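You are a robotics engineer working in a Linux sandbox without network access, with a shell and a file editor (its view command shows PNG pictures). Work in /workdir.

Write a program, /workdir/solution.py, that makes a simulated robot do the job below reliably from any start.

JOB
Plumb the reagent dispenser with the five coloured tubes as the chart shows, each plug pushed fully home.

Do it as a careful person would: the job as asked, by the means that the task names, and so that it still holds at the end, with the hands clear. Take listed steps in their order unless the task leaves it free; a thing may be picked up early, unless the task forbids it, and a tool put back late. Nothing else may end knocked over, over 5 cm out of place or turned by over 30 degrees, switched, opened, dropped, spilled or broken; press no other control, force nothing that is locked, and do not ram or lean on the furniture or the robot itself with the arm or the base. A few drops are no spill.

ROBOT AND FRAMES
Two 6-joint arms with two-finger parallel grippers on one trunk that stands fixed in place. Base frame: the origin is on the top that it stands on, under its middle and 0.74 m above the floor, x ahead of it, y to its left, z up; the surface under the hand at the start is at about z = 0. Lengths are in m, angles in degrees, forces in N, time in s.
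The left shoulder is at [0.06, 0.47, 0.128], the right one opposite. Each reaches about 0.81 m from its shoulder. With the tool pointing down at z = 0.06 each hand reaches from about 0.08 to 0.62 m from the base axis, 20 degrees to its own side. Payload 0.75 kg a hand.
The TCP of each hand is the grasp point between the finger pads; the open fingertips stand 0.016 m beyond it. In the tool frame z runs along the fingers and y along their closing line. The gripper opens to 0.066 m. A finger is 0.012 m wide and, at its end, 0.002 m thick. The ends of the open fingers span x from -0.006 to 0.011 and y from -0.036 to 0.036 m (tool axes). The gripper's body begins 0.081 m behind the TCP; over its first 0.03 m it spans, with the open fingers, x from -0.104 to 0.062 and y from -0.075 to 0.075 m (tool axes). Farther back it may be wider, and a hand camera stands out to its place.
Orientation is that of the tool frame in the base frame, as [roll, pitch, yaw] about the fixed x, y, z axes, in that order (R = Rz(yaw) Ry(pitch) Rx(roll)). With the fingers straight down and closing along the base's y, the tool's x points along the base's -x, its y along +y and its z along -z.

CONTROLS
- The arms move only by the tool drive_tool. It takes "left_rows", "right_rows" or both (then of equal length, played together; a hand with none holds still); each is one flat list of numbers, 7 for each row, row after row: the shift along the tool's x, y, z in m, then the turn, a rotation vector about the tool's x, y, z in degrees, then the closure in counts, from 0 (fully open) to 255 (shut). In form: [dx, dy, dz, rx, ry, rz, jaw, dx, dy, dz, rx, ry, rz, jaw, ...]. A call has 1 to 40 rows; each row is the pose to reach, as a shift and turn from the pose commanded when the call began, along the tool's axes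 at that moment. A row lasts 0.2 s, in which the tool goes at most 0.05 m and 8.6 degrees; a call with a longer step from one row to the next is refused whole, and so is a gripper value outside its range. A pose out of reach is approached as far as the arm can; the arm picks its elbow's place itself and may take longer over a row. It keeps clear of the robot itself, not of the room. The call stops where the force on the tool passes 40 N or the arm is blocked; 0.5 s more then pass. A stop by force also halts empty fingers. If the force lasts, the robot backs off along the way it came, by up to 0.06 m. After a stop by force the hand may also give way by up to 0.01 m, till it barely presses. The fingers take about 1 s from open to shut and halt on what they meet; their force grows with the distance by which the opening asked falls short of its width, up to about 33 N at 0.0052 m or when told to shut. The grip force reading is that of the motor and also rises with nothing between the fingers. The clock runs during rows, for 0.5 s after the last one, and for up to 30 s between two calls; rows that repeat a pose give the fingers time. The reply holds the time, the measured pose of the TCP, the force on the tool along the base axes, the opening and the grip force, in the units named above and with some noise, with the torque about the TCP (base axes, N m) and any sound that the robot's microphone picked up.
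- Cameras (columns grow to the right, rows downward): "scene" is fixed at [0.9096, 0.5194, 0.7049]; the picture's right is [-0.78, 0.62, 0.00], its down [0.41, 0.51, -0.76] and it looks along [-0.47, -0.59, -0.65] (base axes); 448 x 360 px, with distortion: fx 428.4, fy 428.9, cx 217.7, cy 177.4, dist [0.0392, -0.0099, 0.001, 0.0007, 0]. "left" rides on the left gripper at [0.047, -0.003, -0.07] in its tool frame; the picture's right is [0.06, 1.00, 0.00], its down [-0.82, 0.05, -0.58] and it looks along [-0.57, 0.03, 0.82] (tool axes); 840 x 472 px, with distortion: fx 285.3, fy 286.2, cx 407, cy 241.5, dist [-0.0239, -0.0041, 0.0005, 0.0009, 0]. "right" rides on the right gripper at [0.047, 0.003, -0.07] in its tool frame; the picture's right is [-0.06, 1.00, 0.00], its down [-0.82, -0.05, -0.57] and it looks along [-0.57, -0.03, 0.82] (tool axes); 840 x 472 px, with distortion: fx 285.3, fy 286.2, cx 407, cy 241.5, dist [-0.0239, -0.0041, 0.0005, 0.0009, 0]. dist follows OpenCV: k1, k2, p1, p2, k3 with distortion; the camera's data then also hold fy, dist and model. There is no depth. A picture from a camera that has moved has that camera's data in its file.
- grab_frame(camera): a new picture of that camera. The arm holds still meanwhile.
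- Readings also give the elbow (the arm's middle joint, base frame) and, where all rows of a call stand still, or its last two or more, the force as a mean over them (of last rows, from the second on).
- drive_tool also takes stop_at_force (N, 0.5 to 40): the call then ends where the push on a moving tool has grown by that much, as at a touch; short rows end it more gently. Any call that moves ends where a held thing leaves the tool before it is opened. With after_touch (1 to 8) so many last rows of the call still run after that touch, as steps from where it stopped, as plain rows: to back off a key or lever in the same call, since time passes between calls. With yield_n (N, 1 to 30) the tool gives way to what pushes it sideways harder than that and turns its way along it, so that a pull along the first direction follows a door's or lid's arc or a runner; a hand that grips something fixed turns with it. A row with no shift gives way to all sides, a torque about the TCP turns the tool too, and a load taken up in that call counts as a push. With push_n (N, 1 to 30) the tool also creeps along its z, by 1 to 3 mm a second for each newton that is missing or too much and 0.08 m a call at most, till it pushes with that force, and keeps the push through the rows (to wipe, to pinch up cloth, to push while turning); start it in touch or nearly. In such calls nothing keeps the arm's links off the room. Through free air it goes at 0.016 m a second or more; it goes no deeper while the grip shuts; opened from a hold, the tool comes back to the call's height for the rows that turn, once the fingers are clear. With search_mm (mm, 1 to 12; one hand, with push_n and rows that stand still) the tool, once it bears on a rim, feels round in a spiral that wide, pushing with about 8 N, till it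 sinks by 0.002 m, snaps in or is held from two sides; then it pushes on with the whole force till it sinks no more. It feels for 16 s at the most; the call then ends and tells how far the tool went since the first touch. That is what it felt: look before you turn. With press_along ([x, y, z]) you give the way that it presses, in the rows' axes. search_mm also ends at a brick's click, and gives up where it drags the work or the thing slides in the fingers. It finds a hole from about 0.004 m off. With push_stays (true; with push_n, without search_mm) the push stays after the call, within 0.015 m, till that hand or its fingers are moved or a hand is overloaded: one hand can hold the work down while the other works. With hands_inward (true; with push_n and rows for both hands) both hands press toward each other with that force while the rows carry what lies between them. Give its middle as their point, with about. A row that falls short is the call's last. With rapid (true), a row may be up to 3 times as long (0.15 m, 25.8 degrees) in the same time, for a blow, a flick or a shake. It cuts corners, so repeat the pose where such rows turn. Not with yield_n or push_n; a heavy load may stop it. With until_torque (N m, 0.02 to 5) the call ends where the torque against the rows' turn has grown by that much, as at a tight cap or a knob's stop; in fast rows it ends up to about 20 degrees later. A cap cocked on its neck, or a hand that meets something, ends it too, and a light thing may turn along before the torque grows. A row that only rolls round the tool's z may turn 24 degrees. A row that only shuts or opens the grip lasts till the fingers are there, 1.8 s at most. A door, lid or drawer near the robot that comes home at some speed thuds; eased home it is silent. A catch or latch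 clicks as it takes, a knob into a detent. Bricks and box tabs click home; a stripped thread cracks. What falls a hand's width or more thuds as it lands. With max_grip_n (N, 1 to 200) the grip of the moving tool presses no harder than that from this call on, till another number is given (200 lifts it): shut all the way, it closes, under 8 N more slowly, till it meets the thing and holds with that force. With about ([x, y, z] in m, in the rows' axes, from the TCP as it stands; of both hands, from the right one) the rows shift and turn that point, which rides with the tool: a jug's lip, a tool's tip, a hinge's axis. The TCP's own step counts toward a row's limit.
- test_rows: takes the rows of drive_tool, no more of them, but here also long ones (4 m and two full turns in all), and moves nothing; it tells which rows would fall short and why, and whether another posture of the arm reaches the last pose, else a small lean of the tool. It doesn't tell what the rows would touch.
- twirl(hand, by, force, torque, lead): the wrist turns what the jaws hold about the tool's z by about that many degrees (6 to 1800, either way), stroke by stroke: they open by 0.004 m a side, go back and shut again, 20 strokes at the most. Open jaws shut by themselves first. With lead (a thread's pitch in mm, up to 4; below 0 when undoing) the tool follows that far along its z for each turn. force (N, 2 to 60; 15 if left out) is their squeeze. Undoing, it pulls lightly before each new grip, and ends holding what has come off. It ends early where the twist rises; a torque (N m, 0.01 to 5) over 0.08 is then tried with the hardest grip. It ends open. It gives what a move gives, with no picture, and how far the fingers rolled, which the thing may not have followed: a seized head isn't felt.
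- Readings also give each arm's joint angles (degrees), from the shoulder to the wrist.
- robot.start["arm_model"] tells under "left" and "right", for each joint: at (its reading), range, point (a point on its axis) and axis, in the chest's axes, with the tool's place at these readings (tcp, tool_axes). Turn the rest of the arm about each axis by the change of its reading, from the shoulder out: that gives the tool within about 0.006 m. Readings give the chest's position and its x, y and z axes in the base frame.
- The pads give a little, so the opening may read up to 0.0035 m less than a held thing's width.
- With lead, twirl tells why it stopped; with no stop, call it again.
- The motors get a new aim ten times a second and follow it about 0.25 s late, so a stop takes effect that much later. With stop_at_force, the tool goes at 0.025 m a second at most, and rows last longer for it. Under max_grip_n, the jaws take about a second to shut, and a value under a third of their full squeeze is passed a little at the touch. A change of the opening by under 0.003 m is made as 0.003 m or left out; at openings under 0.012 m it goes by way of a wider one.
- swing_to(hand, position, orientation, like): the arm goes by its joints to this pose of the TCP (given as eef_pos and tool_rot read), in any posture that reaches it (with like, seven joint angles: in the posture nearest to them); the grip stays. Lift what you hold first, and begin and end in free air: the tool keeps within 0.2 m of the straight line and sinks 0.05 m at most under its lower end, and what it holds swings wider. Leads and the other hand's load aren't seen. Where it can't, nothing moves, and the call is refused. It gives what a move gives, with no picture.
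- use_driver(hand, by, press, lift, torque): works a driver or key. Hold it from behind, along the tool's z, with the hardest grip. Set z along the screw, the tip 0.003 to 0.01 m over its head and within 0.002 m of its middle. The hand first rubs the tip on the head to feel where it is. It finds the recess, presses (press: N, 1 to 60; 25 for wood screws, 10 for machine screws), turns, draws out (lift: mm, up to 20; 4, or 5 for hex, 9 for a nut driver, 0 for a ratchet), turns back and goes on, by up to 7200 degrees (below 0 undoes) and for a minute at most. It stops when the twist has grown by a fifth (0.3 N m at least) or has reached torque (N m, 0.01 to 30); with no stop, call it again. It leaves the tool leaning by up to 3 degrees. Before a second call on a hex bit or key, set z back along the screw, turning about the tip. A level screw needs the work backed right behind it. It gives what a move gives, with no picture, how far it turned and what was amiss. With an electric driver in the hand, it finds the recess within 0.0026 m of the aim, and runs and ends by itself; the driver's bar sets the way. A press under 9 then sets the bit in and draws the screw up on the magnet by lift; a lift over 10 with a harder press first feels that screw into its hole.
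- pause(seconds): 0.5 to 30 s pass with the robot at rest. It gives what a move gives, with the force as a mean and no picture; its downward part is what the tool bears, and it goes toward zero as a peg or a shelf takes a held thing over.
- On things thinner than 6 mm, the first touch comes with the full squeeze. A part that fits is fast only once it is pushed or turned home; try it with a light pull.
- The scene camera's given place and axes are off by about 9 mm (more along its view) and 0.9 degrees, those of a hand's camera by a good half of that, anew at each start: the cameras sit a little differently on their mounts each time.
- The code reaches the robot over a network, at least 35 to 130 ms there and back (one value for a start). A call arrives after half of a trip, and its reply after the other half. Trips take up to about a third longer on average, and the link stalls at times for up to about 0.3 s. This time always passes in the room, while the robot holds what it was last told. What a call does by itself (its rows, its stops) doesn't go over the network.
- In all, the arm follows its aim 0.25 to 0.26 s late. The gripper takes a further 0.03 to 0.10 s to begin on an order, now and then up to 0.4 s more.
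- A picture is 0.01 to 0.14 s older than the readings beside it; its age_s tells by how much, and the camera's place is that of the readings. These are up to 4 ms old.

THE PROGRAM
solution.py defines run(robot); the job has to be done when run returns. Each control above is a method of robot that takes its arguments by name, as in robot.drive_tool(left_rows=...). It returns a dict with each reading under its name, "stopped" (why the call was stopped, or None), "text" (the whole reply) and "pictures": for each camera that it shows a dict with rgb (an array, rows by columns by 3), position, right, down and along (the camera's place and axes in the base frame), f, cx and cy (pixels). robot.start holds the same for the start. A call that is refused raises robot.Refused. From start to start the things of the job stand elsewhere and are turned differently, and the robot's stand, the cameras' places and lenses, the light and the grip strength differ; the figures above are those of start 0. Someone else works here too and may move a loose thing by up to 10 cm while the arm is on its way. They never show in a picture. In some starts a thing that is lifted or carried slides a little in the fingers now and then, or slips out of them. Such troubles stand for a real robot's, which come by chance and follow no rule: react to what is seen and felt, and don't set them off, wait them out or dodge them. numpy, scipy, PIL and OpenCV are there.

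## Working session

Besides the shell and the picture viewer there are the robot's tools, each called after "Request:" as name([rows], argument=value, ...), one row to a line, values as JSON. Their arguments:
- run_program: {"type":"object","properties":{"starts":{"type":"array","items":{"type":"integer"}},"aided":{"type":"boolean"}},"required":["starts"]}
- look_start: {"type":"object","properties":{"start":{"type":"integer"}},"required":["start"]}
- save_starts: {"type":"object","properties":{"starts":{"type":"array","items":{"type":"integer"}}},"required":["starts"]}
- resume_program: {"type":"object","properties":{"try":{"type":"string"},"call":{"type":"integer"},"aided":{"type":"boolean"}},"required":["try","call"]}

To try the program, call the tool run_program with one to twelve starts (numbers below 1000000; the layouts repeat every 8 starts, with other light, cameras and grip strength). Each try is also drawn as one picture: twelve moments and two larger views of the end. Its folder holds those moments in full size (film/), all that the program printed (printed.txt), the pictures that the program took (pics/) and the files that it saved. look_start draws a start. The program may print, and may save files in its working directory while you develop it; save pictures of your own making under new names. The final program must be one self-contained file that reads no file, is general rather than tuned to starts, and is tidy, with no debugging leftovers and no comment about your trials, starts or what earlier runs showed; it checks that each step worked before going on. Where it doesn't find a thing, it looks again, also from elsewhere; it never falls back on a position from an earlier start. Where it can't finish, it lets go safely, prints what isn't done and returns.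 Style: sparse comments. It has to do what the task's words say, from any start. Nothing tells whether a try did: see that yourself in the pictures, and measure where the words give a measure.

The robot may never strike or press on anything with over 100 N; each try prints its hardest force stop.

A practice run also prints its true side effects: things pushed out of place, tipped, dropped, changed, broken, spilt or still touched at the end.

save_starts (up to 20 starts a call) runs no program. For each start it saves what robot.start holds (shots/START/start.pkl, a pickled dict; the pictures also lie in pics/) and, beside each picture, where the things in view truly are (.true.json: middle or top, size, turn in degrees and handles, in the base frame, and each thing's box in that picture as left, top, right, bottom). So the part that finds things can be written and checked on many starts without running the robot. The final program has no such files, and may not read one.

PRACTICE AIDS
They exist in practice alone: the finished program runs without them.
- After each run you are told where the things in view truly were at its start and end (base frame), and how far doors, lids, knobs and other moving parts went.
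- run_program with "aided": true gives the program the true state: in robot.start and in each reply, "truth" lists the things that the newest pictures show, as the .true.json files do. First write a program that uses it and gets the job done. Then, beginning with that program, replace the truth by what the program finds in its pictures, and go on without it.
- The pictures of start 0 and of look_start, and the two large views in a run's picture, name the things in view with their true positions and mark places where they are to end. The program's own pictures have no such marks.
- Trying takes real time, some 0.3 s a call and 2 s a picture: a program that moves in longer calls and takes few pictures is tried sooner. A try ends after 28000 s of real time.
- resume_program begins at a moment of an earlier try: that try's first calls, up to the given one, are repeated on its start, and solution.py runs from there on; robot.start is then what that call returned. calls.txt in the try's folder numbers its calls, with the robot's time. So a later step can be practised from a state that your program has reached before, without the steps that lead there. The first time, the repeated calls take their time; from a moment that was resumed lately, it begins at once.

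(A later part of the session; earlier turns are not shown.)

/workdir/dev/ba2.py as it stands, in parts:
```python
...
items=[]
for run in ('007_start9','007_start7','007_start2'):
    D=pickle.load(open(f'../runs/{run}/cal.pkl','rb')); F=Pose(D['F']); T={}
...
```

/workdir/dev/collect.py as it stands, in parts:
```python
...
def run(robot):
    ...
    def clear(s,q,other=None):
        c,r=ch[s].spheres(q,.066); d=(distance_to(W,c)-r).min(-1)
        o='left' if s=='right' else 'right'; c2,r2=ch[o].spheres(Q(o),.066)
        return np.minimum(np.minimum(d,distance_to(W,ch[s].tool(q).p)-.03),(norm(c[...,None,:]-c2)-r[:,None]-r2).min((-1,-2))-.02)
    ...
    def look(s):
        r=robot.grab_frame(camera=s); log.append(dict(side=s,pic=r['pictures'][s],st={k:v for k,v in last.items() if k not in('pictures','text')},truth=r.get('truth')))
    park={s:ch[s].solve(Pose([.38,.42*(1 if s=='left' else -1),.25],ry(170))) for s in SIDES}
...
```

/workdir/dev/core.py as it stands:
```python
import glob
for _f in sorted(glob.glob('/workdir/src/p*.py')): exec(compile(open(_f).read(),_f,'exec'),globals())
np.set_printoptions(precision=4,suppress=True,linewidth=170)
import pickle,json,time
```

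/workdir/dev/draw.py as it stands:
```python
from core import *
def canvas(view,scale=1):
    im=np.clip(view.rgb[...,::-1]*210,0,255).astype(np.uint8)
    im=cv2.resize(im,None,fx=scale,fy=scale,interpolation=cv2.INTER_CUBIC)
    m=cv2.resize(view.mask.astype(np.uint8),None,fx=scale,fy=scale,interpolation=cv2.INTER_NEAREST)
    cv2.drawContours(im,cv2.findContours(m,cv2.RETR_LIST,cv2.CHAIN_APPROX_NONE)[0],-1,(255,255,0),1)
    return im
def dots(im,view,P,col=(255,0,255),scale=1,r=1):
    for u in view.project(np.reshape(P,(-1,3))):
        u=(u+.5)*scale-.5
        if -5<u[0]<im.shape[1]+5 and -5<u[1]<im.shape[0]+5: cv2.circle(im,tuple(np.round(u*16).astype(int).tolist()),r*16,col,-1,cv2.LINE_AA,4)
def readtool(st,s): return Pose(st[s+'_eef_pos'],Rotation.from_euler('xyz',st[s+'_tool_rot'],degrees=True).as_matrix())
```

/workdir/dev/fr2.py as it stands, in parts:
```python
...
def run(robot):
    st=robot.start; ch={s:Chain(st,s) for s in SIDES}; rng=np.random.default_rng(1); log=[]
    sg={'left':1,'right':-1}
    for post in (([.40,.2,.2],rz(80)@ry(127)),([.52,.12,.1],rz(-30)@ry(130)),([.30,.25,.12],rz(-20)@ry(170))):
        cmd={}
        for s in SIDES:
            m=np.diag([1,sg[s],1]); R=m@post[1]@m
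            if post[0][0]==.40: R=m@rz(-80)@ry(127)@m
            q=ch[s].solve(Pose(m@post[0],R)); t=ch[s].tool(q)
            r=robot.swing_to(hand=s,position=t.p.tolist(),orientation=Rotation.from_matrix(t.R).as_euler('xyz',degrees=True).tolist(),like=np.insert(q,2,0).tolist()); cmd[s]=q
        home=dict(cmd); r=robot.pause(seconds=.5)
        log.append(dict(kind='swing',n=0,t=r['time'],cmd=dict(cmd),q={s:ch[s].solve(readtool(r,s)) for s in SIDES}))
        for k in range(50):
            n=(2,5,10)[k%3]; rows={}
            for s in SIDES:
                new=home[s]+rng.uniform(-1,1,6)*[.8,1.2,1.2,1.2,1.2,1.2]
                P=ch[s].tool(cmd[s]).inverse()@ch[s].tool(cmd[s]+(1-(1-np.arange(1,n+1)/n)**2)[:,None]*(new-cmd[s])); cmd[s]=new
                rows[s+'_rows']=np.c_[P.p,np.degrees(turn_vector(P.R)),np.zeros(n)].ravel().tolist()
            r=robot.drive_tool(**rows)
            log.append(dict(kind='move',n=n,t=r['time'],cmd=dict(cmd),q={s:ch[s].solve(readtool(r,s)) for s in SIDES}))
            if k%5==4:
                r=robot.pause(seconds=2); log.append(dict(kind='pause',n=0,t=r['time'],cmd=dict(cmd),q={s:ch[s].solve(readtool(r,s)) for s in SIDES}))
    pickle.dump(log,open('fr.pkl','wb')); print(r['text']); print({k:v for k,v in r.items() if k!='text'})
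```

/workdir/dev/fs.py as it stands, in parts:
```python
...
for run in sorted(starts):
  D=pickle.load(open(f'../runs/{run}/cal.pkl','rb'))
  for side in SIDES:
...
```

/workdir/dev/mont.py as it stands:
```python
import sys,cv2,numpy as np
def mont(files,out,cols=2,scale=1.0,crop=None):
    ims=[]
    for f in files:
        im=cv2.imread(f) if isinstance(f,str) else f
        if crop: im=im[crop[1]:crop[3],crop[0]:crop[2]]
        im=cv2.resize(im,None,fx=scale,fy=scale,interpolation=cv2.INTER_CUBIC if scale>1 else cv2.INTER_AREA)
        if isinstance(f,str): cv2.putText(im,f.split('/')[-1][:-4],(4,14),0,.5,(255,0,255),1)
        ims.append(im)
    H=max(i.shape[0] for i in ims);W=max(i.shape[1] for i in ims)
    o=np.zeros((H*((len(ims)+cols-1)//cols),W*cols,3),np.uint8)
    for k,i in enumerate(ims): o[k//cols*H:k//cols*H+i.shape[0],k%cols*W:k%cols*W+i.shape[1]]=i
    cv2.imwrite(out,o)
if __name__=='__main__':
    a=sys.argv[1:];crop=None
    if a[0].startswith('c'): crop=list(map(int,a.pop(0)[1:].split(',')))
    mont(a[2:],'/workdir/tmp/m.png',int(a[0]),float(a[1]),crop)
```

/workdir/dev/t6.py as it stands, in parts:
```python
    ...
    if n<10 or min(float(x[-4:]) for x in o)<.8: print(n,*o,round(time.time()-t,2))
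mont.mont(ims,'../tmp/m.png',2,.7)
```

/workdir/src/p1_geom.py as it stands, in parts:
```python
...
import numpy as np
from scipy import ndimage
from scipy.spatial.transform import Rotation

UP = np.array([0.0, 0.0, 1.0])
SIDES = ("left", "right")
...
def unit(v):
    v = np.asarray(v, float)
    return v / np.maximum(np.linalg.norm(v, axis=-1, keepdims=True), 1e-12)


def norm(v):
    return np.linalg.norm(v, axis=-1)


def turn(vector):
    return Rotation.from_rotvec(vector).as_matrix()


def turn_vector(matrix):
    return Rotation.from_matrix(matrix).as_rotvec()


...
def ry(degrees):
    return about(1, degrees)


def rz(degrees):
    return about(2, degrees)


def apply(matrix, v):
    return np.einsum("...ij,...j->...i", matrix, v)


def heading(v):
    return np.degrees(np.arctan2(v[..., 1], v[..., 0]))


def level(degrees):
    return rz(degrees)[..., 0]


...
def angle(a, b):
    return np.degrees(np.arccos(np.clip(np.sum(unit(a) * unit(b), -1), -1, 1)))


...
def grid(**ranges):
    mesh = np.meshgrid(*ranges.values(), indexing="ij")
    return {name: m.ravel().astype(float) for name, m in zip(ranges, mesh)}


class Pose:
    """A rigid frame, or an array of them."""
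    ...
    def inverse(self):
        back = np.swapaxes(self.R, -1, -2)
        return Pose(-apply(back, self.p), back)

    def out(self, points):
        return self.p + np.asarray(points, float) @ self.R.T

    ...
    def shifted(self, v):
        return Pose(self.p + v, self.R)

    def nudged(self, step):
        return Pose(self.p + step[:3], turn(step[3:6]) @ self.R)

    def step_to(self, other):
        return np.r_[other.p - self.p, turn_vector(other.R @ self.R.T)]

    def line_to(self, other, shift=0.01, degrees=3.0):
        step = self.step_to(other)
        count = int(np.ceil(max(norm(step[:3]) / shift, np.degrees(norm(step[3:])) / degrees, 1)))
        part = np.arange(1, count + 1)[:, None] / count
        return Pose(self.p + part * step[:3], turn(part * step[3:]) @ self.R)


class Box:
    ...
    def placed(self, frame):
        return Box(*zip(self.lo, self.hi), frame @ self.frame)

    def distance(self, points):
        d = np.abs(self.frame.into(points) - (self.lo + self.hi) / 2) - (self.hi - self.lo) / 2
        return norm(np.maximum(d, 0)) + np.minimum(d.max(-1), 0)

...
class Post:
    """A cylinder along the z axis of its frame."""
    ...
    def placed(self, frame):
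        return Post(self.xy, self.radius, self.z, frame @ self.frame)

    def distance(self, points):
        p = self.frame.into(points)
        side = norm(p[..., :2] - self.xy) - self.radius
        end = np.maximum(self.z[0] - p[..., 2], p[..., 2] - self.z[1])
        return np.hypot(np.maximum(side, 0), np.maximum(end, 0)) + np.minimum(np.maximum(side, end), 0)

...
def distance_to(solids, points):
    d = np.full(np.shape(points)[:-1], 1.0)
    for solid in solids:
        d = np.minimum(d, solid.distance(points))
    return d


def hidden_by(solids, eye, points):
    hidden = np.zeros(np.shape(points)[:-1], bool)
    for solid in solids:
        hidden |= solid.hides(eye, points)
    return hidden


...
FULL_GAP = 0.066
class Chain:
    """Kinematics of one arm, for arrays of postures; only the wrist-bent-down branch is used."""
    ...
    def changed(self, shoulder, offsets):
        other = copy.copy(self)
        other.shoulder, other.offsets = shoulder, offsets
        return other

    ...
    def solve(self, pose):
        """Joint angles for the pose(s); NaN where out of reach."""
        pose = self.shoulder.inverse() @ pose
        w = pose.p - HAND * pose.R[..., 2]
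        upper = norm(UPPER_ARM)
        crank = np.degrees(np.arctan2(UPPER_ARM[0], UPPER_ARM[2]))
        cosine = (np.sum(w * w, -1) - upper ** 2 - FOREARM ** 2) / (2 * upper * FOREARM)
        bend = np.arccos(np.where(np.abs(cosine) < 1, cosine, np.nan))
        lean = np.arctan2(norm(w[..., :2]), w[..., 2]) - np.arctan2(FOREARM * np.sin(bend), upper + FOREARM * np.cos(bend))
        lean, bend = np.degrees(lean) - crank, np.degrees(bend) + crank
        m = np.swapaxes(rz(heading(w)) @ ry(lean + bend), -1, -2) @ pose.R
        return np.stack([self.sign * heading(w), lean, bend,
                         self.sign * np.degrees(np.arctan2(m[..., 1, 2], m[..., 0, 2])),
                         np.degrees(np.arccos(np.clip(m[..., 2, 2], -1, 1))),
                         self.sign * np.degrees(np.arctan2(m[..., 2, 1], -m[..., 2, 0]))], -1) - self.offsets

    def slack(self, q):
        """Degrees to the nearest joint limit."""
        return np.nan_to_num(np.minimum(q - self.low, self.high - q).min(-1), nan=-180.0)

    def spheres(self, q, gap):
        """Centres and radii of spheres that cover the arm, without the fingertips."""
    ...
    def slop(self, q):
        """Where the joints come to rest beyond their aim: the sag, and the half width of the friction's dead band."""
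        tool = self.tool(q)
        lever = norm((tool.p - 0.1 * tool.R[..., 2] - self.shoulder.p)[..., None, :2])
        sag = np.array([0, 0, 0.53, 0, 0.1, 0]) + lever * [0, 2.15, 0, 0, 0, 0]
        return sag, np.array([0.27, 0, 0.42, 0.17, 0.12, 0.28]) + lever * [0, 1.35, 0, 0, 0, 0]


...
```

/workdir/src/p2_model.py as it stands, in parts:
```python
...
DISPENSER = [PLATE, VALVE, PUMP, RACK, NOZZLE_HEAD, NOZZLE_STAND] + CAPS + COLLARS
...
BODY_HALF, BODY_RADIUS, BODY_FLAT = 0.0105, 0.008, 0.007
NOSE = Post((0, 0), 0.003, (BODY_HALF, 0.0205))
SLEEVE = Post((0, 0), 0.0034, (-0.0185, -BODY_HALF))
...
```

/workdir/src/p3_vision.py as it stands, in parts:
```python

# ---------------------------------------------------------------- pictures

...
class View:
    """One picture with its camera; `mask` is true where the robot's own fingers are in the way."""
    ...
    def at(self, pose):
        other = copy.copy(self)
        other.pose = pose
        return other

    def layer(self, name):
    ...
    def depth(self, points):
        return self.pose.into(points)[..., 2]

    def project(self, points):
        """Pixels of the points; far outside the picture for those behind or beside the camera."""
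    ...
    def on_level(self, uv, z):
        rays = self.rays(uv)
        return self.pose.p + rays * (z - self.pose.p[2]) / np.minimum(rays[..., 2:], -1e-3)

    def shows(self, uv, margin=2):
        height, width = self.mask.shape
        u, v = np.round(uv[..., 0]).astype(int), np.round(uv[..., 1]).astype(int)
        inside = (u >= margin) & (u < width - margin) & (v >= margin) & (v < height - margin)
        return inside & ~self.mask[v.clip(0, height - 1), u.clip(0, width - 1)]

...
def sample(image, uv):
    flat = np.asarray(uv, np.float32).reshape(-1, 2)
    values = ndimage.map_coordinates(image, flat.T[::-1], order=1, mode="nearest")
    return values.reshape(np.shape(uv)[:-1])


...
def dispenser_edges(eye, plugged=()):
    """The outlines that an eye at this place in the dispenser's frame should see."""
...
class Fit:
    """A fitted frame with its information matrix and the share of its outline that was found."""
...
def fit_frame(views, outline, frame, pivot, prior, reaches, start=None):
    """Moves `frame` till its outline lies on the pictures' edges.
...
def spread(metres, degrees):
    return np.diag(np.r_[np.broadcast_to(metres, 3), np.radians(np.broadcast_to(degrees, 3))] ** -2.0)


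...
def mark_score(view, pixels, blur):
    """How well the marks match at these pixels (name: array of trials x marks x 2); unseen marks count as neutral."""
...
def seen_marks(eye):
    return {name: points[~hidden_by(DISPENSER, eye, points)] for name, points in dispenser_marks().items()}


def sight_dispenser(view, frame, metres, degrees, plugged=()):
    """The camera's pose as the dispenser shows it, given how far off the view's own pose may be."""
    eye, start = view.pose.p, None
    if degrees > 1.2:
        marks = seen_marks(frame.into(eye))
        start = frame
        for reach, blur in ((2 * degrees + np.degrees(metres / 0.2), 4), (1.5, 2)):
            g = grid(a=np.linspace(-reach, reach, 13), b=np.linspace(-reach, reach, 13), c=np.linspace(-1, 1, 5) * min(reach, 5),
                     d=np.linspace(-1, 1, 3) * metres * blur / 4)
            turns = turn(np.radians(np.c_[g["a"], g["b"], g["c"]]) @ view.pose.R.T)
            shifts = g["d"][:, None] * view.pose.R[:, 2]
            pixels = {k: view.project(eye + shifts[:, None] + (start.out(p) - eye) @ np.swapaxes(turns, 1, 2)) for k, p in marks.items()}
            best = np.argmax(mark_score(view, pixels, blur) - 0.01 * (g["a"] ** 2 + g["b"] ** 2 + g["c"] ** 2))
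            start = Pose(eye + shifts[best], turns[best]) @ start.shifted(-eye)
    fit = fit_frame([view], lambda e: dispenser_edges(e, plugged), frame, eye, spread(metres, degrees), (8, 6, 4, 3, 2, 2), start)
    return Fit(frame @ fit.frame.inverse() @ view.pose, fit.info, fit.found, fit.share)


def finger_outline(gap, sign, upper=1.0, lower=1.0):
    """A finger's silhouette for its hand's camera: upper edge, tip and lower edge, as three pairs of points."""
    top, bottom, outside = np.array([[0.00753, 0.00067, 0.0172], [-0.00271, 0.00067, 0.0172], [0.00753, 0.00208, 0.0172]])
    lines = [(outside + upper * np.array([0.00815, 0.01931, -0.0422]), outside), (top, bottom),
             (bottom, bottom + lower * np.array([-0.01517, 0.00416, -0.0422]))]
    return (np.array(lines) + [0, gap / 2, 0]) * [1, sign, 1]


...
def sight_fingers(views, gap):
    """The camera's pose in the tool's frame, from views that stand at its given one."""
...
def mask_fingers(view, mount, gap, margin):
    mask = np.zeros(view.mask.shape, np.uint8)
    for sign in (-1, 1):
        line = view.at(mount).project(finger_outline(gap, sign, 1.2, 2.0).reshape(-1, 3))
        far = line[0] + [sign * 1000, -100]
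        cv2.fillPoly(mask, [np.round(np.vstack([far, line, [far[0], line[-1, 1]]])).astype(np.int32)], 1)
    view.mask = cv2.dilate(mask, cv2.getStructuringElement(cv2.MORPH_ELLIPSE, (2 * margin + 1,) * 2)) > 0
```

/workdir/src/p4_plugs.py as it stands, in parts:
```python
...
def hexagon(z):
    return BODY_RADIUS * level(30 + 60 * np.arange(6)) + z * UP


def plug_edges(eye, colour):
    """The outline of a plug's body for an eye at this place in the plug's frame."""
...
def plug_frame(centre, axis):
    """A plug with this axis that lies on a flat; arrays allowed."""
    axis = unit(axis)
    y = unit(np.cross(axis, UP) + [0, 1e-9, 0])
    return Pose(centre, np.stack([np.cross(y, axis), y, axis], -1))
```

```bash
cd /workdir; cat > src/p5_arm.py <<'EOF'


# ---------------------------------------------------------------- the arms

class Trouble(Exception):
    """A step that did not work."""


class Link:
    """Calls the robot and keeps its newest readings."""

    def __init__(self, robot):
        self.robot, self.readings = robot, dict(robot.start)

    def call(self, name, **arguments):
        try:
            reply = getattr(self.robot, name)(**arguments)
        except self.robot.Refused as refusal:
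            raise Trouble(f"{name} was refused: {refusal}") from refusal
        self.readings.update(reply)
        return reply

    def picture(self, camera):
        return View(self.call("grab_frame", camera=camera)["pictures"][camera])


def whitener(info, floor):
    return np.linalg.cholesky(np.linalg.inv(np.linalg.inv(info + np.eye(6)) + np.linalg.inv(floor))).T


class Arm:
    """One arm with its camera. Poses are true ones in the dispenser's frame; postures are joint readings."""

    def __init__(self, link, side):
        self.link, self.side = link, side
        self.nominal = self.chain = Chain(link.robot.start, side)
        first = View(link.robot.start["pictures"][side])
        self.given_mount = self.mount = self.nominal.tool(self.q).inverse() @ first.pose
        self.finger_views, self.finger_fit = [first.at(self.mount)], None
        self.first_shoulder, self.sightings, self.errors = self.nominal.shoulder, [], np.zeros(17)
        self.aim, self.bias, self.jaw = None, np.zeros(6), 0

    def reading(self, name):
        return self.link.readings[f"{self.side}_{name}"]

    @property
    def q(self):
        return self.nominal.solve(Pose(self.reading("eef_pos"), Rotation.from_euler("xyz", self.reading("tool_rot"), degrees=True).as_matrix()))

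    @property
    def gap(self):
        return float(self.reading("width"))

    @property
    def tool(self):
        return self.chain.tool(self.q)

    def stand_in(self, frame):
        self.first_shoulder = frame.inverse() @ self.nominal.shoulder
        self.sightings, self.errors = [], np.zeros(17)
        self.chain = self.nominal.changed(self.first_shoulder, np.zeros(6))

    def look(self):
        view = self.link.picture(self.side)
        if len(self.finger_views) < 4 and self.jaw == 0:
            self.finger_views.append(view.at(self.given_mount))
            self.finger_fit = sight_fingers(self.finger_views, self.gap)
            self.mount = self.finger_fit.frame
        view.pose = self.tool @ self.mount
        mask_fingers(view, self.mount, self.gap, 2)
        return view

    def sight(self, view, plugged=()):
        """Puts the view where the dispenser shows it to be and learns from that; tells whether it could."""
        metres, degrees = ((0.015, 4.0), (0.008, 2.5), (0.005, 1.5), (0.002, 0.5))[min(len(self.sightings), 3)]
        fit = sight_dispenser(view, metres, degrees, plugged)
        if fit.found < 120 or fit.share < 0.5:
            return False
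        view.pose = fit.frame
        self.sightings.append((self.q, fit.frame, whitener(fit.info, spread(0.001, 0.15))))
        self.calibrate()
        return True

    def calibrate(self):
        """Fits the shoulder's place, the joints' offsets and the camera's mount to all sightings."""
        postures, poses, weights = zip(*self.sightings)
        seen = Pose([pose.p for pose in poses], [pose.R for pose in poses])
        sigma = np.r_[0.02, 0.02, 0.002, np.radians([0.15, 0.15, 3]), 1, 1, 2.5, 2.5, 2.5]
        fingers = whitener(25 * self.finger_fit.info + spread(0.01, 0.4), spread(0.0003, 0.1))

        def model(x):
            return self.nominal.changed(self.first_shoulder.nudged(x[:6]), np.r_[0, x[6:11]]), self.finger_fit.frame.nudged(x[11:])

        def misfit(x):
            chain, mount = model(x)
            eye = chain.tool(np.array(postures)) @ mount
            steps = np.c_[seen.p - eye.p, turn_vector(seen.R @ np.swapaxes(eye.R, 1, 2))]
            return np.r_[apply(np.array(weights), steps).ravel(), x[:11] / sigma, fingers @ x[11:]]

        self.errors = least_squares(misfit, self.errors, x_scale=np.r_[sigma, [0.002] * 6], loss="soft_l1", f_scale=2, max_nfev=12).x
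        self.chain, self.mount = model(self.errors)

    def swing(self, q):
        """Goes by the joints; afterwards the commanded pose is known."""
        aim = q - self.chain.slop(q)[0]
        pose = self.nominal.tool(aim)
        reply = self.link.call("swing_to", hand=self.side, position=pose.p.tolist(), like=np.insert(aim, 2, 0).tolist(),
                               orientation=Rotation.from_matrix(pose.R).as_euler("xyz", degrees=True).tolist())
        self.aim = None if reply["stopped"] else aim
        return reply

    def rows(self, aims, jaw=None, **options):
        """One call of drive_tool; after a stop or a push the commanded pose is no longer known."""
        self.jaw = self.jaw if jaw is None else jaw
        steps = self.nominal.tool(self.aim).inverse() @ self.nominal.tool(aims)
        rows = np.c_[steps.p, np.degrees(turn_vector(steps.R)), np.full(len(aims), self.jaw)]
        reply = self.link.call("drive_tool", **{f"{self.side}_rows": rows.ravel().tolist()}, **options)
        self.aim = None if reply["stopped"] or "push_n" in options else aims[-1]
        return reply

    def aims_for(self, path):
        """Aims that make the soft joints follow the postures."""
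        sag, band = self.chain.slop(path)
        moves = np.diff(np.vstack([self.q, path]), axis=0)
        lead, leads = (self.aim - self.q + sag[0] + self.bias).clip(-band[0], band[0]), []
        for move, limit in zip(moves, band):
            lead = (lead + 6 * move).clip(-limit, limit)
            leads.append(lead)
        return path - sag - self.bias + np.array(leads)

    def follow(self, path, pace=0.04, jaw=None, **options):
        """Goes through the postures at up to `pace` metres a row."""
        if self.aim is None:
            self.swing(self.q)
        path = self.paced(np.vstack([self.q, path]), pace)
        aims = self.aims_for(path)
        aims = np.vstack([self.paced(np.vstack([self.aim, aims[0]]), 0.04), aims[1:]])
        for part in np.array_split(aims, (len(aims) + 39) // 40):
            reply = self.rows(part, jaw, **options)
            if reply["stopped"]:
                return reply
        self.bias = (self.bias + 0.3 * (self.q - path[-1])).clip(-0.4, 0.4)
        return reply

    def paced(self, path, pace):
        fine = np.vstack([path[:1]] + [np.linspace(a, b, int(np.abs(b - a).max()) + 2)[1:] for a, b in zip(path, path[1:])])
        tools = self.chain.tool(fine)
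        turns = np.degrees(norm(turn_vector(tools.R[1:] @ np.swapaxes(tools.R[:-1], 1, 2))))
        cost = np.r_[0, np.cumsum(np.maximum(norm(np.diff(tools.p, axis=0)) / pace, turns / 7) + 1e-9)]
        marks = np.linspace(0, cost[-1], int(cost[-1]) + 2)[1:]
        return np.stack([np.interp(marks, cost, joint) for joint in fine.T], -1)

    def straight(self, pose):
        path = self.chain.solve(self.tool.line_to(pose))
        if self.chain.slack(path).min() < -3:
            raise Trouble("out of reach")
        return path

    def settle(self, pose, tolerance=0.0007, pace=0.01, tries=4):
        """Goes straight to the pose and corrects what the joints fall short of."""
        for _ in range(tries):
            reply = self.follow(self.straight(pose), pace)
            if reply["stopped"]:
                raise Trouble(f"the arm was stopped: {reply['stopped']}")
            if norm(self.tool.p - pose.p) < tolerance:
                break

    def grip(self, gap, **options):
        if self.aim is None:
            self.swing(self.q)
        return self.rows(self.aim[None], int(np.clip(255 * (1 - gap / FULL_GAP), 0, 255)), **options)
EOF
python3 - <<'EOF'
s=open('/workdir/src/p1_geom.py').read()
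s=s.replace("from scipy import ndimage\n","from scipy import ndimage\nfrom scipy.optimize import least_squares\n")
open('/workdir/src/p1_geom.py','w').write(s)
s=open('/workdir/src/p3_vision.py').read()
old=s[s.index('def sight_dispenser'):s.index('def finger_outline')]
new='''def find_dispenser(views):
    """The dispenser's frame in the frame of the views, and how well it matches."""
    centre, score = np.array([0.3, 0.0, 0.0]), 0
    for x, y, yaw, blur in (((0.3, 41), (0.3, 41), (36, 19), 4), ((0.016, 9), (0.016, 9), (5, 11), 1.5)):
        g = grid(**{k: np.linspace(-reach, reach, count) for k, (reach, count) in zip("xyr", (x, y, yaw))})
        trials = centre + np.c_[g["x"], g["y"], g["r"]]
        shifts, turns = trials[:, None] * [1, 1, 0], np.swapaxes(rz(trials[:, 2]), 1, 2)
        score = sum(mark_score(view, {k: view.project(shifts + p @ turns) for k, p in seen_marks(view.pose.p - centre * [1, 1, 0]).items()}, blur)
                    for view in views)
        centre = trials[np.argmax(score)]
    return Pose(centre * [1, 1, 0], rz(centre[2])), score.max() / len(views)


def sight_dispenser(view, metres, degrees, plugged=()):
    """The camera's pose as the dispenser shows it, given how far off the view's own pose may be."""
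    eye, start = view.pose.p, Pose()
    if degrees > 1.2:
        marks = seen_marks(eye)
        for reach, blur in ((2 * degrees + np.degrees(metres / 0.2), 4), (1.5, 2)):
            g = grid(a=np.linspace(-reach, reach, 13), b=np.linspace(-reach, reach, 13), c=np.linspace(-1, 1, 5) * min(reach, 5),
                     d=np.linspace(-1, 1, 3) * metres * blur / 4)
            turns = turn(np.radians(np.c_[g["a"], g["b"], g["c"]]) @ view.pose.R.T)
            shifts = g["d"][:, None] * view.pose.R[:, 2]
            pixels = {k: view.project(eye + shifts[:, None] + (start.out(p) - eye) @ np.swapaxes(turns, 1, 2)) for k, p in marks.items()}
            best = np.argmax(mark_score(view, pixels, blur) - 0.01 * (g["a"] ** 2 + g["b"] ** 2 + g["c"] ** 2))
            start = Pose(eye + shifts[best], turns[best]) @ start.shifted(-eye)
    fit = fit_frame([view], lambda e: dispenser_edges(e, plugged), Pose(), eye, spread(metres, degrees), (8, 6, 4, 3, 2, 2), start)
    return Fit(fit.frame.inverse() @ view.pose, fit.info, fit.found, fit.share)


'''
s=s.replace(old,new)
open('/workdir/src/p3_vision.py','w').write(s)
EOF
cat > dev/t7.py <<'EOF'
from draw import *
for n in range(36):
    st=pickle.load(open(f'../shots/{n}/start.pkl','rb')); t=time.time()
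    F,sc=find_dispenser([View(st['pictures']['scene'])]); T=np.array([.125,.05,0]) if n%8 in (1,6,7) else np.array([.375,0,0])
    print(n,((F.p-T)*1e3).round()[:2],heading(F.R[:,0]).round(1),round(sc,1),round(time.time()-t,1),end=' | ' if n%3<2 else '\n')
EOF
cd dev; python3 t7.py
```

```text
0 [ 8. 19.] -1.0 46.1 0.7 | 1 [25. 18.] 0.0 21.4 0.6 | 2 [-11.   0.] 1.0 45.4 0.5
3 [ 11. -11.] 0.0 48.0 0.5 | 4 [-15.   0.] 1.0 46.8 0.6 | 5 [-4.  4.] 1.0 47.5 0.5
6 [24. -5.] -3.0 22.4 0.6 | 7 [-31.  22.] 0.0 26.0 0.6 | 8 [-23.  -4.] 0.0 48.0 0.5
9 [ 6. 14.] 0.0 36.1 0.4 | 10 [-26.  15.] 0.0 40.2 0.5 | 11 [0. 4.] 0.0 49.8 0.5
12 [-23.  46.] -1.0 34.4 0.4 | 13 [-11.   4.] 0.0 43.3 0.6 | 14 [-5. 29.] -2.0 24.7 0.5
15 [-2. 33.] 1.0 27.7 0.5 | 16 [-15.  -4.] 1.0 43.5 0.4 | 17 [-38.  -1.] 7.0 16.8 0.5
18 [11.  8.] -1.0 51.0 0.7 | 19 [-11.   7.] 1.0 42.7 0.5 | 20 [ -8. -11.] 1.0 45.2 0.5
21 [ 0. 15.] 0.0 44.8 0.6 | 22 [ 459. -354.] -36.0 6.8 0.7 | 23 [-24.  18.] 0.0 39.3 0.7
24 [ -7. -11.] 0.0 49.0 0.6 | 25 [-16.  -8.] 1.0 22.7 0.5 | 26 [-23.  30.] 1.0 35.3 0.5
27 [ 7. 27.] -1.0 40.6 0.6 | 28 [ 15. -19.] 2.0 41.5 0.5 | 29 [ 19. -34.] 1.0 39.4 0.5
30 [-1. -5.] 0.0 30.7 0.5 | 31 [-27. -12.] 2.0 25.5 0.5 | 32 [ 0. -4.] 1.0 47.5 0.6
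33 [-20.  63.] 0.0 33.7 0.5 | 34 [-4. 15.] 0.0 42.6 0.4 | 35 [0. 8.] 0.0 45.3 0.6
```

```bash
cd /workdir; cat >> src/p4_plugs.py <<'EOF'


class Plug:
    """A loose plug as the pictures show it."""

    def __init__(self, colour, frame, score):
        self.colour, self.frame, self.score = colour, frame, score

    @property
    def axis(self):
        return self.frame.R[:, 2]


PATCH = np.stack(np.meshgrid(*[np.arange(-24, 25) * 0.001] * 2), -1)


def plug_templates(axes):
    """Weights on PATCH that favour a plug's colour inside its silhouette; the axes are given in the patch's frame."""
    along = unit(axes[:, :2] + 1e-6)[:, None, None]
    flat, deep = norm(axes[:, :2])[:, None, None], axes[:, 2, None, None]
    u, v = np.sum(PATCH * along, -1), np.abs(PATCH[..., 0] * along[..., 1] - PATCH[..., 1] * along[..., 0])

    def part(z, radius, grown=0.0):
        bulge = np.abs(deep) * np.sqrt(np.maximum(radius ** 2 - v * v, 0)) + grown
        return (v < radius + grown) & (u > z[0] * flat - bulge) & (u < z[1] * flat + bulge)

    body, near = (part((-BODY_HALF, BODY_HALF), 0.0075, grown) for grown in (0, 0.004))
    sleeve, nose = part(SLEEVE.z, SLEEVE.radius) & ~body, part(NOSE.z, NOSE.radius) & (~body | (deep < 0))
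    weights = np.select([nose, body, sleeve, near & ~part((-0.03, 0), 0.0045)], [-2.0, 1.0, 2.0, -1.0], 0)
    return (weights / np.abs(weights).sum((1, 2), keepdims=True)).reshape(len(axes), -1).astype(np.float32)


def plug_scores(view, colour, centres, axes):
    """How well a plug matches at each of these nearby centres with each axis, from -1 to 1."""
    ray = unit(centres[0] - view.pose.p)
    right = unit(np.cross(view.pose.R[:, 1], ray))
    basis = np.array([right, np.cross(ray, right), ray])
    points = centres[:, None] + PATCH.reshape(-1, 2) @ basis[:2]
    uv = view.project(points)
    shown = view.shows(uv) & ~hidden_by(DISPENSER[1:6], view.pose.p, points[0] - 0.02 * ray)
    return (shown * (2 * sample(view.layer(colour), uv).clip(0, 1) - 1)).astype(np.float32) @ plug_templates(axes @ basis.T).T


def blob_rays(view, colour):
    """Rays through patches of the colour that are about as thick as a plug near the table."""
    thick = cv2.distanceTransform(((view.layer(colour) > 0.5) & ~view.mask).astype(np.uint8), cv2.DIST_L2, 5)
    thick = cv2.GaussianBlur(thick, (0, 0), 1.5)
    rows, columns = np.nonzero((thick >= cv2.dilate(thick, np.ones((7, 7)))) & (thick > 1.5))
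    if not len(rows):
        return np.zeros((0, 3))
    uv = np.c_[columns, rows].astype(float)
    size = thick[rows, columns] * view.depth(view.on_level(uv, BODY_FLAT)) / view.focal[0]
    keep = []
    for k in np.argsort(-size):
        if 0.0035 < size[k] < 0.02 and all(norm(uv[k] - uv[j]) > 1.3 * thick[rows[j], columns[j]] for j in keep):
            keep.append(k)
    return view.rays(uv[keep]) if keep else np.zeros((0, 3))


def plug_places(views, colour):
    """Where plugs may be: where a blob's ray meets the table, or the ray of a blob in another view."""
    rays = [(view.pose.p, ray) for view in views for ray in blob_rays(view, colour) if ray[2] < -0.15]
    places = [eye + ray * (BODY_FLAT - eye[2]) / ray[2] for eye, ray in rays]
    for (a, u), (b, v) in itertools.combinations(rays, 2):
        if norm(a - b) > 0.02 and angle(u, v) > 8:
            s, t = np.linalg.lstsq(np.c_[u, -v], b - a, rcond=None)[0]
            middle = (a + s * u + b + t * v) / 2
            if min(s, t) > 0.05 and norm(a + s * u - middle) < 0.004 and 0.012 < middle[2] < 0.16:
                places.append(middle)
    kept = []
    for place in places:
        if BENCH.distance(place) < 0 and distance_to(DISPENSER[1:], place) > 0.003 and all(norm(place - k) > 0.005 for k in kept):
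            kept.append(place)
    return kept


def match_plug(views, colour, place):
    """The best plug near the place, with its score in each view."""
    lying = place[2] < 0.012
    g = grid(yaw=np.arange(0, 360, 10 if lying else 15), dip=(0,) if lying else (-25, 0, 20, 40, 60, 80))
    axes = (rz(g["yaw"]) @ ry(g["dip"]))[..., 0]
    g = grid(x=(0, -2, 2, -4, 4), y=(0, -2, 2, -4, 4), z=(0,) if lying else (0, -3, 3))
    centres = place + 0.001 * np.c_[g["x"], g["y"], g["z"]]
    scores = np.array([plug_scores(view, colour, centres, axes) for view in views])
    i, j = np.unravel_index(np.argmax(scores.sum(0)), scores.shape[1:])
    return plug_frame(centres[i], axes[j]), scores[:, i, j]


def refine_plug(views, colour, frame, metres, degrees, reaches=(5, 4, 3, 2, 2)):
    """Fits a plug's outline; the leeway is given along and about the plug's own axes."""
    axes = np.kron(np.eye(2), frame.R)
    return fit_frame(views, lambda eye: plug_edges(eye, colour), frame, frame.p, axes @ spread(metres, degrees) @ axes.T, reaches)


def find_plugs(views, colour):
    found = []
    for place in plug_places(views, colour):
        seeing = [view for view in views if view.shows(view.project(place), 6) and not hidden_by(DISPENSER, view.pose.p, place[None])[0]]
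        if seeing:
            frame, scores = match_plug(seeing, colour, place)
            if scores.max() > 0.5 and np.sum(scores > 0.35) >= (1 if place[2] < 0.012 else 2):
                found.append((scores.sum(), frame, [view for view, score in zip(seeing, scores) if score > 0.35]))
    plugs = []
    for score, frame, seeing in sorted(found, key=lambda f: -f[0]):
        if all(min(norm(np.cross(unit(p.frame.p - view.pose.p), frame.p - view.pose.p)) for view in seeing[:1]) > 0.011 for p in plugs):
            plugs.append(Plug(colour, refine_plug(seeing, colour, frame, (0.001, 0.002, 0.002), (8, 4, 3)).frame, score))
    return plugs
EOF
python3 - <<'EOF'
s=open('/workdir/src/p2_model.py').read()
s=s.replace("MAST = ","BENCH = Box((-0.15, 0.4), (-0.6, 0.6), (-0.1, 0.3))\nMAST = ")
open('/workdir/src/p2_model.py','w').write(s)
EOF
cat > dev/t8.py <<'EOF'
from draw import *
import mont
B=pickle.load(open('ba2.pkl','rb')); ims=[]
for run in ('007_start9','007_start7','007_start2'):
    D=pickle.load(open(f'../runs/{run}/cal.pkl','rb')); F=D['F']; P={}
    for e in D['log']:
        for t in e['truth']:
            if 'plug' in t['name']: P[tuple(t['centre'])]=t['name'].split()[0]
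    V=[]
    for b in [b for b in B if b['cam'][0]==run]:
        e=D['log'][b['i']]; v=View(e['pic']); s=e['side']; M=sight_fingers([v.at(readtool(e['st'],s).inverse()@v.pose)],.066).frame
        mask_fingers(v,M,.066,2); V.append(v.at(Pose(b['true'][0]-F,b['true'][1])))
    for n in (1,2,3):
        hit=miss=false=0; err=[]; t=time.time(); sc=[]
        for k in range(0,len(V)-n,n):
            vs=V[k:k+n]
            for col in list(HUES)[:5]:
                pl=find_plugs(vs,col); T=[np.array(c)-F for c,x in P.items() if x==col]
                for p in pl:
                    d=min(norm(p.frame.p-c) for c in T)
                    if d<.006: hit+=1; err.append(d); sc.append(p.score/n)
                    else:
                        false+=1; 
                        v=max(vs,key=lambda v:v.shows(v.project(p.frame.p))); u=v.project(p.frame.p).astype(int); im=canvas(v); dots(im,v,p.frame.out(np.r_[hexagon(.0105),hexagon(-.0105),[[0,0,.02]]])); im=cv2.copyMakeBorder(im,50,50,50,50,0)[u[1]:u[1]+100,u[0]:u[0]+100].copy(); cv2.putText(im,f'{col[0]}{n} {p.score:.2f} {d*1e3:.0f}',(1,10),0,.35,(255,0,255)); ims.append(im)
                for c in T:
                    if any(v.shows(v.project(c+.015*level(np.arange(0,360,45.))),3).all() and not hidden_by(DISPENSER,v.pose.p,c+.01*level(np.arange(0,360,45.))).any() for v in vs) and all(norm(p.frame.p-c)>.006 for p in pl):
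                        miss+=1; v=max(vs,key=lambda v:v.shows(v.project(c),9)); u=v.project(c).astype(int); im=cv2.copyMakeBorder(canvas(v),50,50,50,50,0)[u[1]:u[1]+100,u[0]:u[0]+100].copy(); cv2.putText(im,f'miss {col[0]}{n}',(1,10),0,.35,(0,0,255)); ims.append(im)
            for v in vs: v.layers.clear()
        print(run,n,hit,miss,false,np.percentile(err,[50,95])*1e3,np.percentile(sc,[5,50]),round((time.time()-t)/len(V),2),flush=True)
    del D,V
mont.mont(ims[:72],'../tmp/m.png',12,1.2)
EOF
cd dev; python3 t8.py
```

```text
007_start9 1 173 21 11 [1.0152 3.5872] [0.5571 0.7392] 0.21
007_start9 2 120 16 6 [1.062 2.977] [0.3132 0.4235] 0.31
007_start9 3 90 8 8 [1.0926 2.7872] [0.2203 0.5005] 0.56
007_start7 1 220 8 17 [1.3834 3.2464] [0.5904 0.753 ] 0.22
007_start7 2 160 7 18 [1.3961 3.774 ] [0.2952 0.3988] 0.34
007_start7 3 116 6 14 [1.4202 4.5093] [0.2277 0.4786] 0.64
007_start2 1 171 28 21 [1.2129 3.33  ] [0.5308 0.733 ] 0.22
007_start2 2 121 13 21 [1.2129 4.6596] [0.2827 0.4828] 0.31
007_start2 3 93 8 28 [1.2677 4.0179] [0.1924 0.4666] 0.58
```

View /workdir/tmp/m.png

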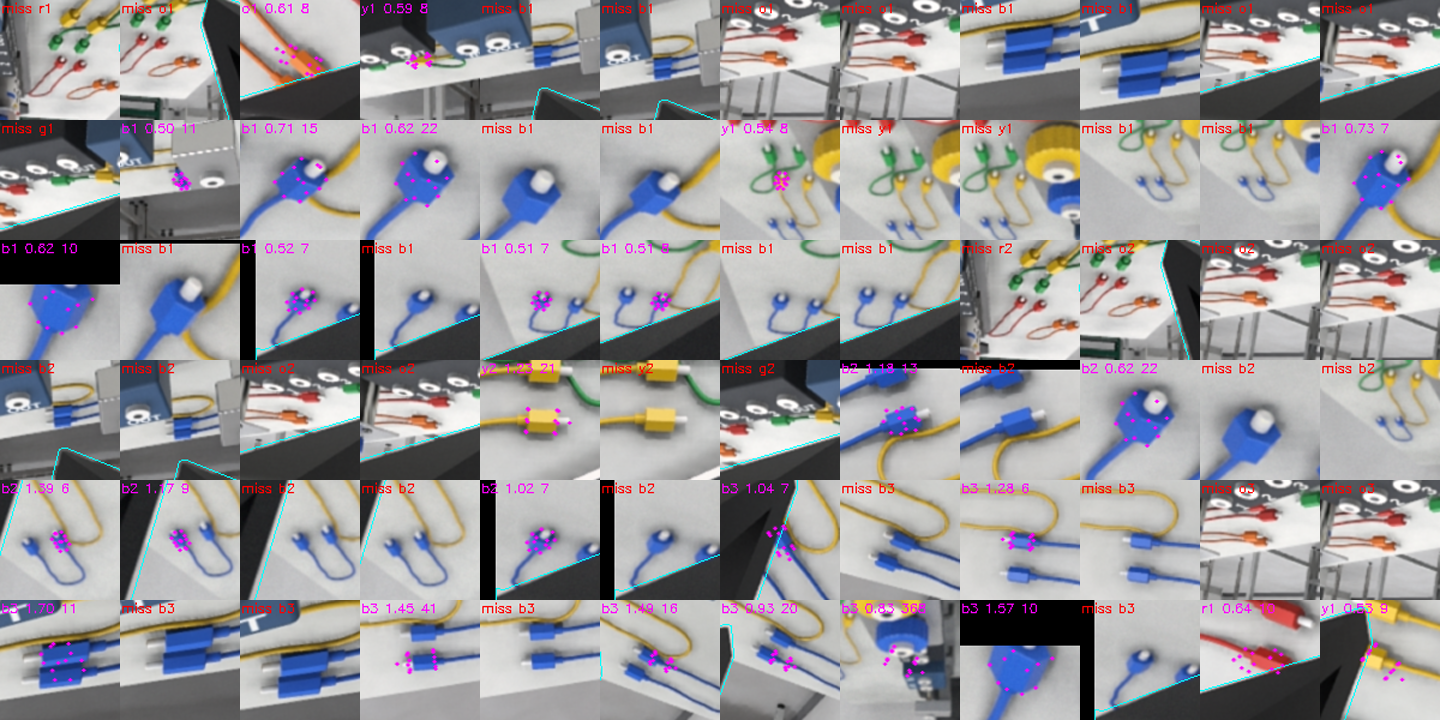

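```bash
cd /workdir; cat > src/p6_room.py <<'EOF'


# ---------------------------------------------------------------- keeping clear

TABLE = Box((-2, 2), (-2, 2), (-1, 0))


class Room:
    """What the arms have to keep clear of, in the dispenser's frame."""

    def __init__(self, arms):
        self.arms, self.chart, self.plugged = arms, [], {}
        self.random = np.random.default_rng(0)

    def solids(self, arm):
        middle = np.mean([a.chain.shoulder.p for a in self.arms], 0)
        robot = Pose(middle * [1, 1, 0], arm.chain.shoulder.R) @ Pose(-arm.nominal.shoulder.p * [1, 0, 0])
        stems = [Post((0, PORTS[port][0]), BODY_RADIUS, (0, PORTS[port][1] + 0.04)) for port in self.plugged]
        return DISPENSER + stems + [MAST.placed(robot)] + self.chart

    def clearance(self, arm, q, gap=None, tips=True):
        """The least distance from the arm in these postures to anything else."""
        gap = arm.gap if gap is None else gap
        centres, radii = arm.chain.spheres(q, gap)
        if tips:
            tool = arm.chain.tool(q)
            ends = tool.p[..., None, :] + np.array([[0.0025, s * (gap / 2 + 0.003), 0.011] for s in (-1, 1)]) @ np.swapaxes(tool.R, -1, -2)
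            centres, radii = np.concatenate([centres, ends], -2), np.r_[radii, 0.007, 0.007]
        least = (distance_to(self.solids(arm) + [TABLE], centres) - radii).min(-1)
        for other in self.arms:
            if other is not arm:
                theirs, sizes = other.chain.spheres(other.q, other.gap)
                apart = cdist(centres.reshape(-1, 3), theirs) - sizes
                least = np.minimum(least, (apart.min(1).reshape(centres.shape[:-1]) - radii).min(-1) - 0.02)
        return least

    def route(self, arm, goal, margin=0.025, allowed=None):
        """Postures that lead to the goal, as directly as the margin and the test `allowed` let them."""
        ends = np.array([arm.q, goal])
        tools, room = arm.chain.tool(ends), self.clearance(arm, ends)

        def lifted(k, height):
            return arm.chain.solve(tools[k].shifted(height * UP))

        ways = [[]] + [[lifted(0, a), lifted(1, b)] for a, b in sorted(itertools.product((0, 0.04, 0.08, 0.14), repeat=2), key=sum)[1:]]
        for spread_out in np.linspace(5, 35, 60):
            via = ends.mean(0) + self.random.normal(size=6) * spread_out - [0, spread_out, 0, 0, 0, 0]
            ways.append([lifted(0, self.random.uniform(0, 0.08)), via, lifted(1, self.random.uniform(0, 0.08))])
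        for way in ways:
            if way and arm.chain.slack(np.array(way)).min() < -2:
                continue
            corners = [ends[0]] + way + [goal]
            path = np.vstack([np.linspace(a, b, int(np.abs(b - a).max() / 2.5) + 2)[1:] for a, b in zip(corners, corners[1:])])
            places = arm.chain.tool(path).p
            needed = np.minimum(margin, (room - 0.003 + 0.25 * norm(places[:, None] - tools.p)).min(1))
            if np.all(self.clearance(arm, path) >= needed) and (allowed is None or np.all(allowed(places))):
                return path
        return None

    def viewpoints(self, arm, target, distances, steepness=(55, 90), headings=(0, 360), count=1500):
        """Clear postures whose camera sees the target ahead of the fingers, the nearest to the present one first."""
        draw = self.random.uniform
        sight = (rz(draw(*headings, count)) @ ry(draw(*steepness, count)))[..., 0]
        x = unit(np.cross(np.cross(sight, level(draw(0, 360, count))), sight))
        R = np.stack([x, np.cross(sight, x), sight], -1) @ ry(12)
        eyes = target - sight * draw(*distances, count)[:, None]
        q = arm.chain.solve(Pose(eyes - apply(R, arm.mount.p), R))
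        keep = arm.chain.slack(q) > 3
        keep[keep] = [not hidden_by(DISPENSER, eye, target[None] + 0.004 * UP)[0] for eye in eyes[keep]]
        q = q[keep]
        q = q[self.clearance(arm, q) > 0.03] if len(q) else q
        return q[np.argsort(norm((q - arm.q) * [2, 2, 2, 1, 1, 0.7]))]
EOF
sed -i 's/^from scipy.optimize import least_squares/from scipy.optimize import least_squares\nfrom scipy.spatial.distance import cdist/' src/p1_geom.py
cat > dev/lab.py <<'EOF'
from draw import *
class Lab:
    def __init__(self,robot):
        self.link=Link(robot); self.L,self.R=self.arms=[Arm(self.link,s) for s in SIDES]; self.room=Room(self.arms); self.n=0
        self.F=None
    def go(self,arm,q,**k):
        p=self.room.route(arm,q,**k)
        if p is None: raise Trouble('no route')
        r=arm.follow(p)
        if r['stopped']: print('STOP',r['stopped'])
    def survey(self):
        F,sc=find_dispenser([View(self.link.robot.start['pictures']['scene'])])
        self.F=np.array([.125,.05,0]) if F.p[0]<.25 else np.array([.375,0,0])
        for a in self.arms: a.stand_in(F)
        if F.p[0]>.25: self.room.chart=[Box((-.2,0),(-.15,.37),(-.1,.30),Pose([-.085,0,0],ry(-28)))]
        for a in self.arms: self.park(a)
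        self.views=[]
        for a,s in zip(self.arms,(1,-1)):
            for k,(x,y) in enumerate(((0,.1),(0,0),(.03,.15),(.07,.05),(.07,.15),(.02,0))):
                qs=self.room.viewpoints(a,np.array([x,s*y-.03,.06]),(.24,.32) if k<5 else (.15,.2),(60,90))
                if k<2: qs=qs[np.abs(a.chain.tool(qs).R[:,1,1])>.85]
                if k>=2:
                    old=np.array([q for q,_,_ in a.sightings]); qs=qs[np.argsort(-np.minimum(cdist(qs,old).min(1),60),kind='stable')]
                self.go(a,qs[0]); v=a.look(); before=v.pose
                if not a.sightings:
                    G,sc=find_dispenser([v]); print('found',G.p,heading(G.R[:,0]),sc); a.stand_in(F@G); v.pose=a.tool@a.mount
                ok=a.sight(v); d=before.step_to(v.pose); print(a.side,k,ok,(d[:3]*1e3).round(1),np.degrees(d[3:]).round(2))
                if ok: self.views.append(v)
            print(a.errors[6:11].round(2),(a.chain.shoulder.p+self.F).round(4))
            self.park(a)
    def park(self,a):
        s=1 if a.side=='left' else -1
        self.go(a,a.nominal.solve(Pose([.36,.44*s,.26],ry(170))))
    def save(self,f='state.pkl'):
        pickle.dump(dict(F=self.F,chart=[(b.lo,b.hi,b.frame.p,b.frame.R) for b in self.room.chart],plugged=self.room.plugged,arms=[{k:v for k,v in a.__dict__.items() if k not in('link','finger_views')} for a in self.arms],extra=getattr(self,'extra',None)),open(f,'wb'))
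    def load(self,f):
        d=pickle.load(open(f,'rb')); self.F=d['F']; self.room.chart=[Box(*zip(lo,hi),Pose(p,R)) for lo,hi,p,R in d['chart']]; self.room.plugged=d['plugged']; self.extra=d['extra']
        for a,x in zip(self.arms,d['arms']): a.__dict__.update(x); a.finger_views=[None]*4
    def snap(self,v,name,frames=(),scale=1):
        im=canvas(v,scale)
        for f in frames: dots(im,v,f.out(np.r_[hexagon(BODY_HALF),hexagon(-BODY_HALF),[[0,0,NOSE.z[1]]]]),scale=scale)
        self.n+=1; cv2.imwrite(f'{self.n:02d}_{name}.png',im)
    def truth(self,col): return [(np.array(t['centre'])-self.F,t['yaw'],t['tilt']) for t in self.link.readings.get('truth',[]) if t['name']==col+' plug']
EOF
cat > dev/e1.py <<'EOF'
from lab import *
def run(robot):
    lab=Lab(robot); lab.survey()
    P=[p for c in list(HUES)[:5] for p in find_plugs(lab.views[2:5]+lab.views[-4:-1],c)]
    for p in P: print(p.colour,(p.frame.p+lab.F).round(4),heading(p.axis).round(),round(p.score,2))
    for v in lab.views: lab.snap(v,'s',[p.frame for p in P])
    lab.extra=P; lab.save()
EOF
cat > solution.py <<'EOF'
import sys; sys.path.insert(0,'/workdir/dev')
from e1 import run
EOF
```

```text
(no output)
```

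Request:
run_program(starts=[1], aided=true)

```text
start 1: the program crashed; ended at 31 s after 17 calls; force stops 0; side effects: none; picture: runs/009_start1/film.png
truly, at the start (base frame, m): red tube middle [0.206, -0.223, 0.004]; red plug middle [0.25, -0.11, 0.007], turned -16.0 degrees; red plug middle [0.219, -0.098, 0.007], turned -13.0 degrees; yellow tube middle [0.262, 0.153, 0.003]; yellow plug middle [0.252, 0.033, 0.007], turned -48.0 degrees; yellow plug middle [0.219, 0.048, 0.007], turned -128.0 degrees; blue tube middle [0.327, 0.291, 0.003]; blue plug middle [0.333, 0.202, 0.007], turned -93.0 degrees; blue plug middle [0.298, 0.207, 0.007], turned -144.0 degrees; green tube middle [0.268, 0.034, 0.003]; green plug middle [0.243, -0.032, 0.007], turned -37.0 degrees; green plug middle [0.207, -0.025, 0.007], turned -123.0 degrees; orange tube middle [0.279, -0.289, 0.003]; orange plug middle [0.322, -0.211, 0.007], turned -96.0 degrees; orange plug middle [0.296, -0.204, 0.007], turned -120.0 degrees; rinse bottle middle [0.125, -0.107, 0.064], turned 90.0 degrees
truly, at the end (base frame, m): red tube middle [0.206, -0.223, 0.004]; red plug middle [0.25, -0.11, 0.007], turned -16.0 degrees; red plug middle [0.219, -0.098, 0.007], turned -13.0 degrees; yellow tube middle [0.262, 0.153, 0.003]; yellow plug middle [0.252, 0.033, 0.007], turned -48.0 degrees; yellow plug middle [0.219, 0.048, 0.007], turned -128.0 degrees; blue tube middle [0.327, 0.291, 0.003]; blue plug middle [0.333, 0.202, 0.007], turned -93.0 degrees; blue plug middle [0.298, 0.207, 0.007], turned -144.0 degrees; green tube middle [0.268, 0.034, 0.003]; green plug middle [0.243, -0.032, 0.007], turned -37.0 degrees; green plug middle [0.207, -0.025, 0.007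], turned -123.0 degrees; orange tube middle [0.279, -0.289, 0.003]; orange plug middle [0.322, -0.211, 0.007], turned -96.0 degrees; orange plug middle [0.296, -0.204, 0.007], turned -120.0 degrees; buffer bottle middle [0.125, -0.243, 0.064], turned 90.0 degrees
found [-0.004 -0.034  0.   ] 2.0 20.29724
left 0 True [23.3 16.  -5.6] [ 1.5  -2.18 -1.51]
left 1 True [ 3.  -1.7 -2.3] [ 0.21 -0.42  0.03]
left 2 True [-1.2 -0.4  0.1] [ 0.14 -0.29 -0.05]
left 3 True [ 0.6 -0.4 -0. ] [ 0.31 -0.02  0.06]
left 4 True [ 0.5  0.7 -0.2] [-0.01  0.13  0.07]
left 5 True [-0.   0.2 -0.2] [0.15 0.11 0.03]
[ 0.21 -0.05 -2.54 -0.59 -1.34] [0.0568 0.4669 0.1275]
Traceback (most recent call last):
  File "/workdir/dev/e1.py", line 3, in run
    lab=Lab(robot); lab.survey()
                    ~~~~~~~~~~^^
  File "/workdir/dev/lab.py", line 24, in survey
    self.go(a,qs[0]); v=a.look(); before=v.pose
              ~~^^^
IndexError: index 0 is out of bounds for axis 0 with size 0
```

```bash
cd /workdir; sed -i 's/np.array(\[x,s\*y-.03,.06\])/np.array([x,s*y-.03,.12 if s<0 and y>.06 and x<.05 else .065])/' dev/lab.py
```

```text
(no output)
```

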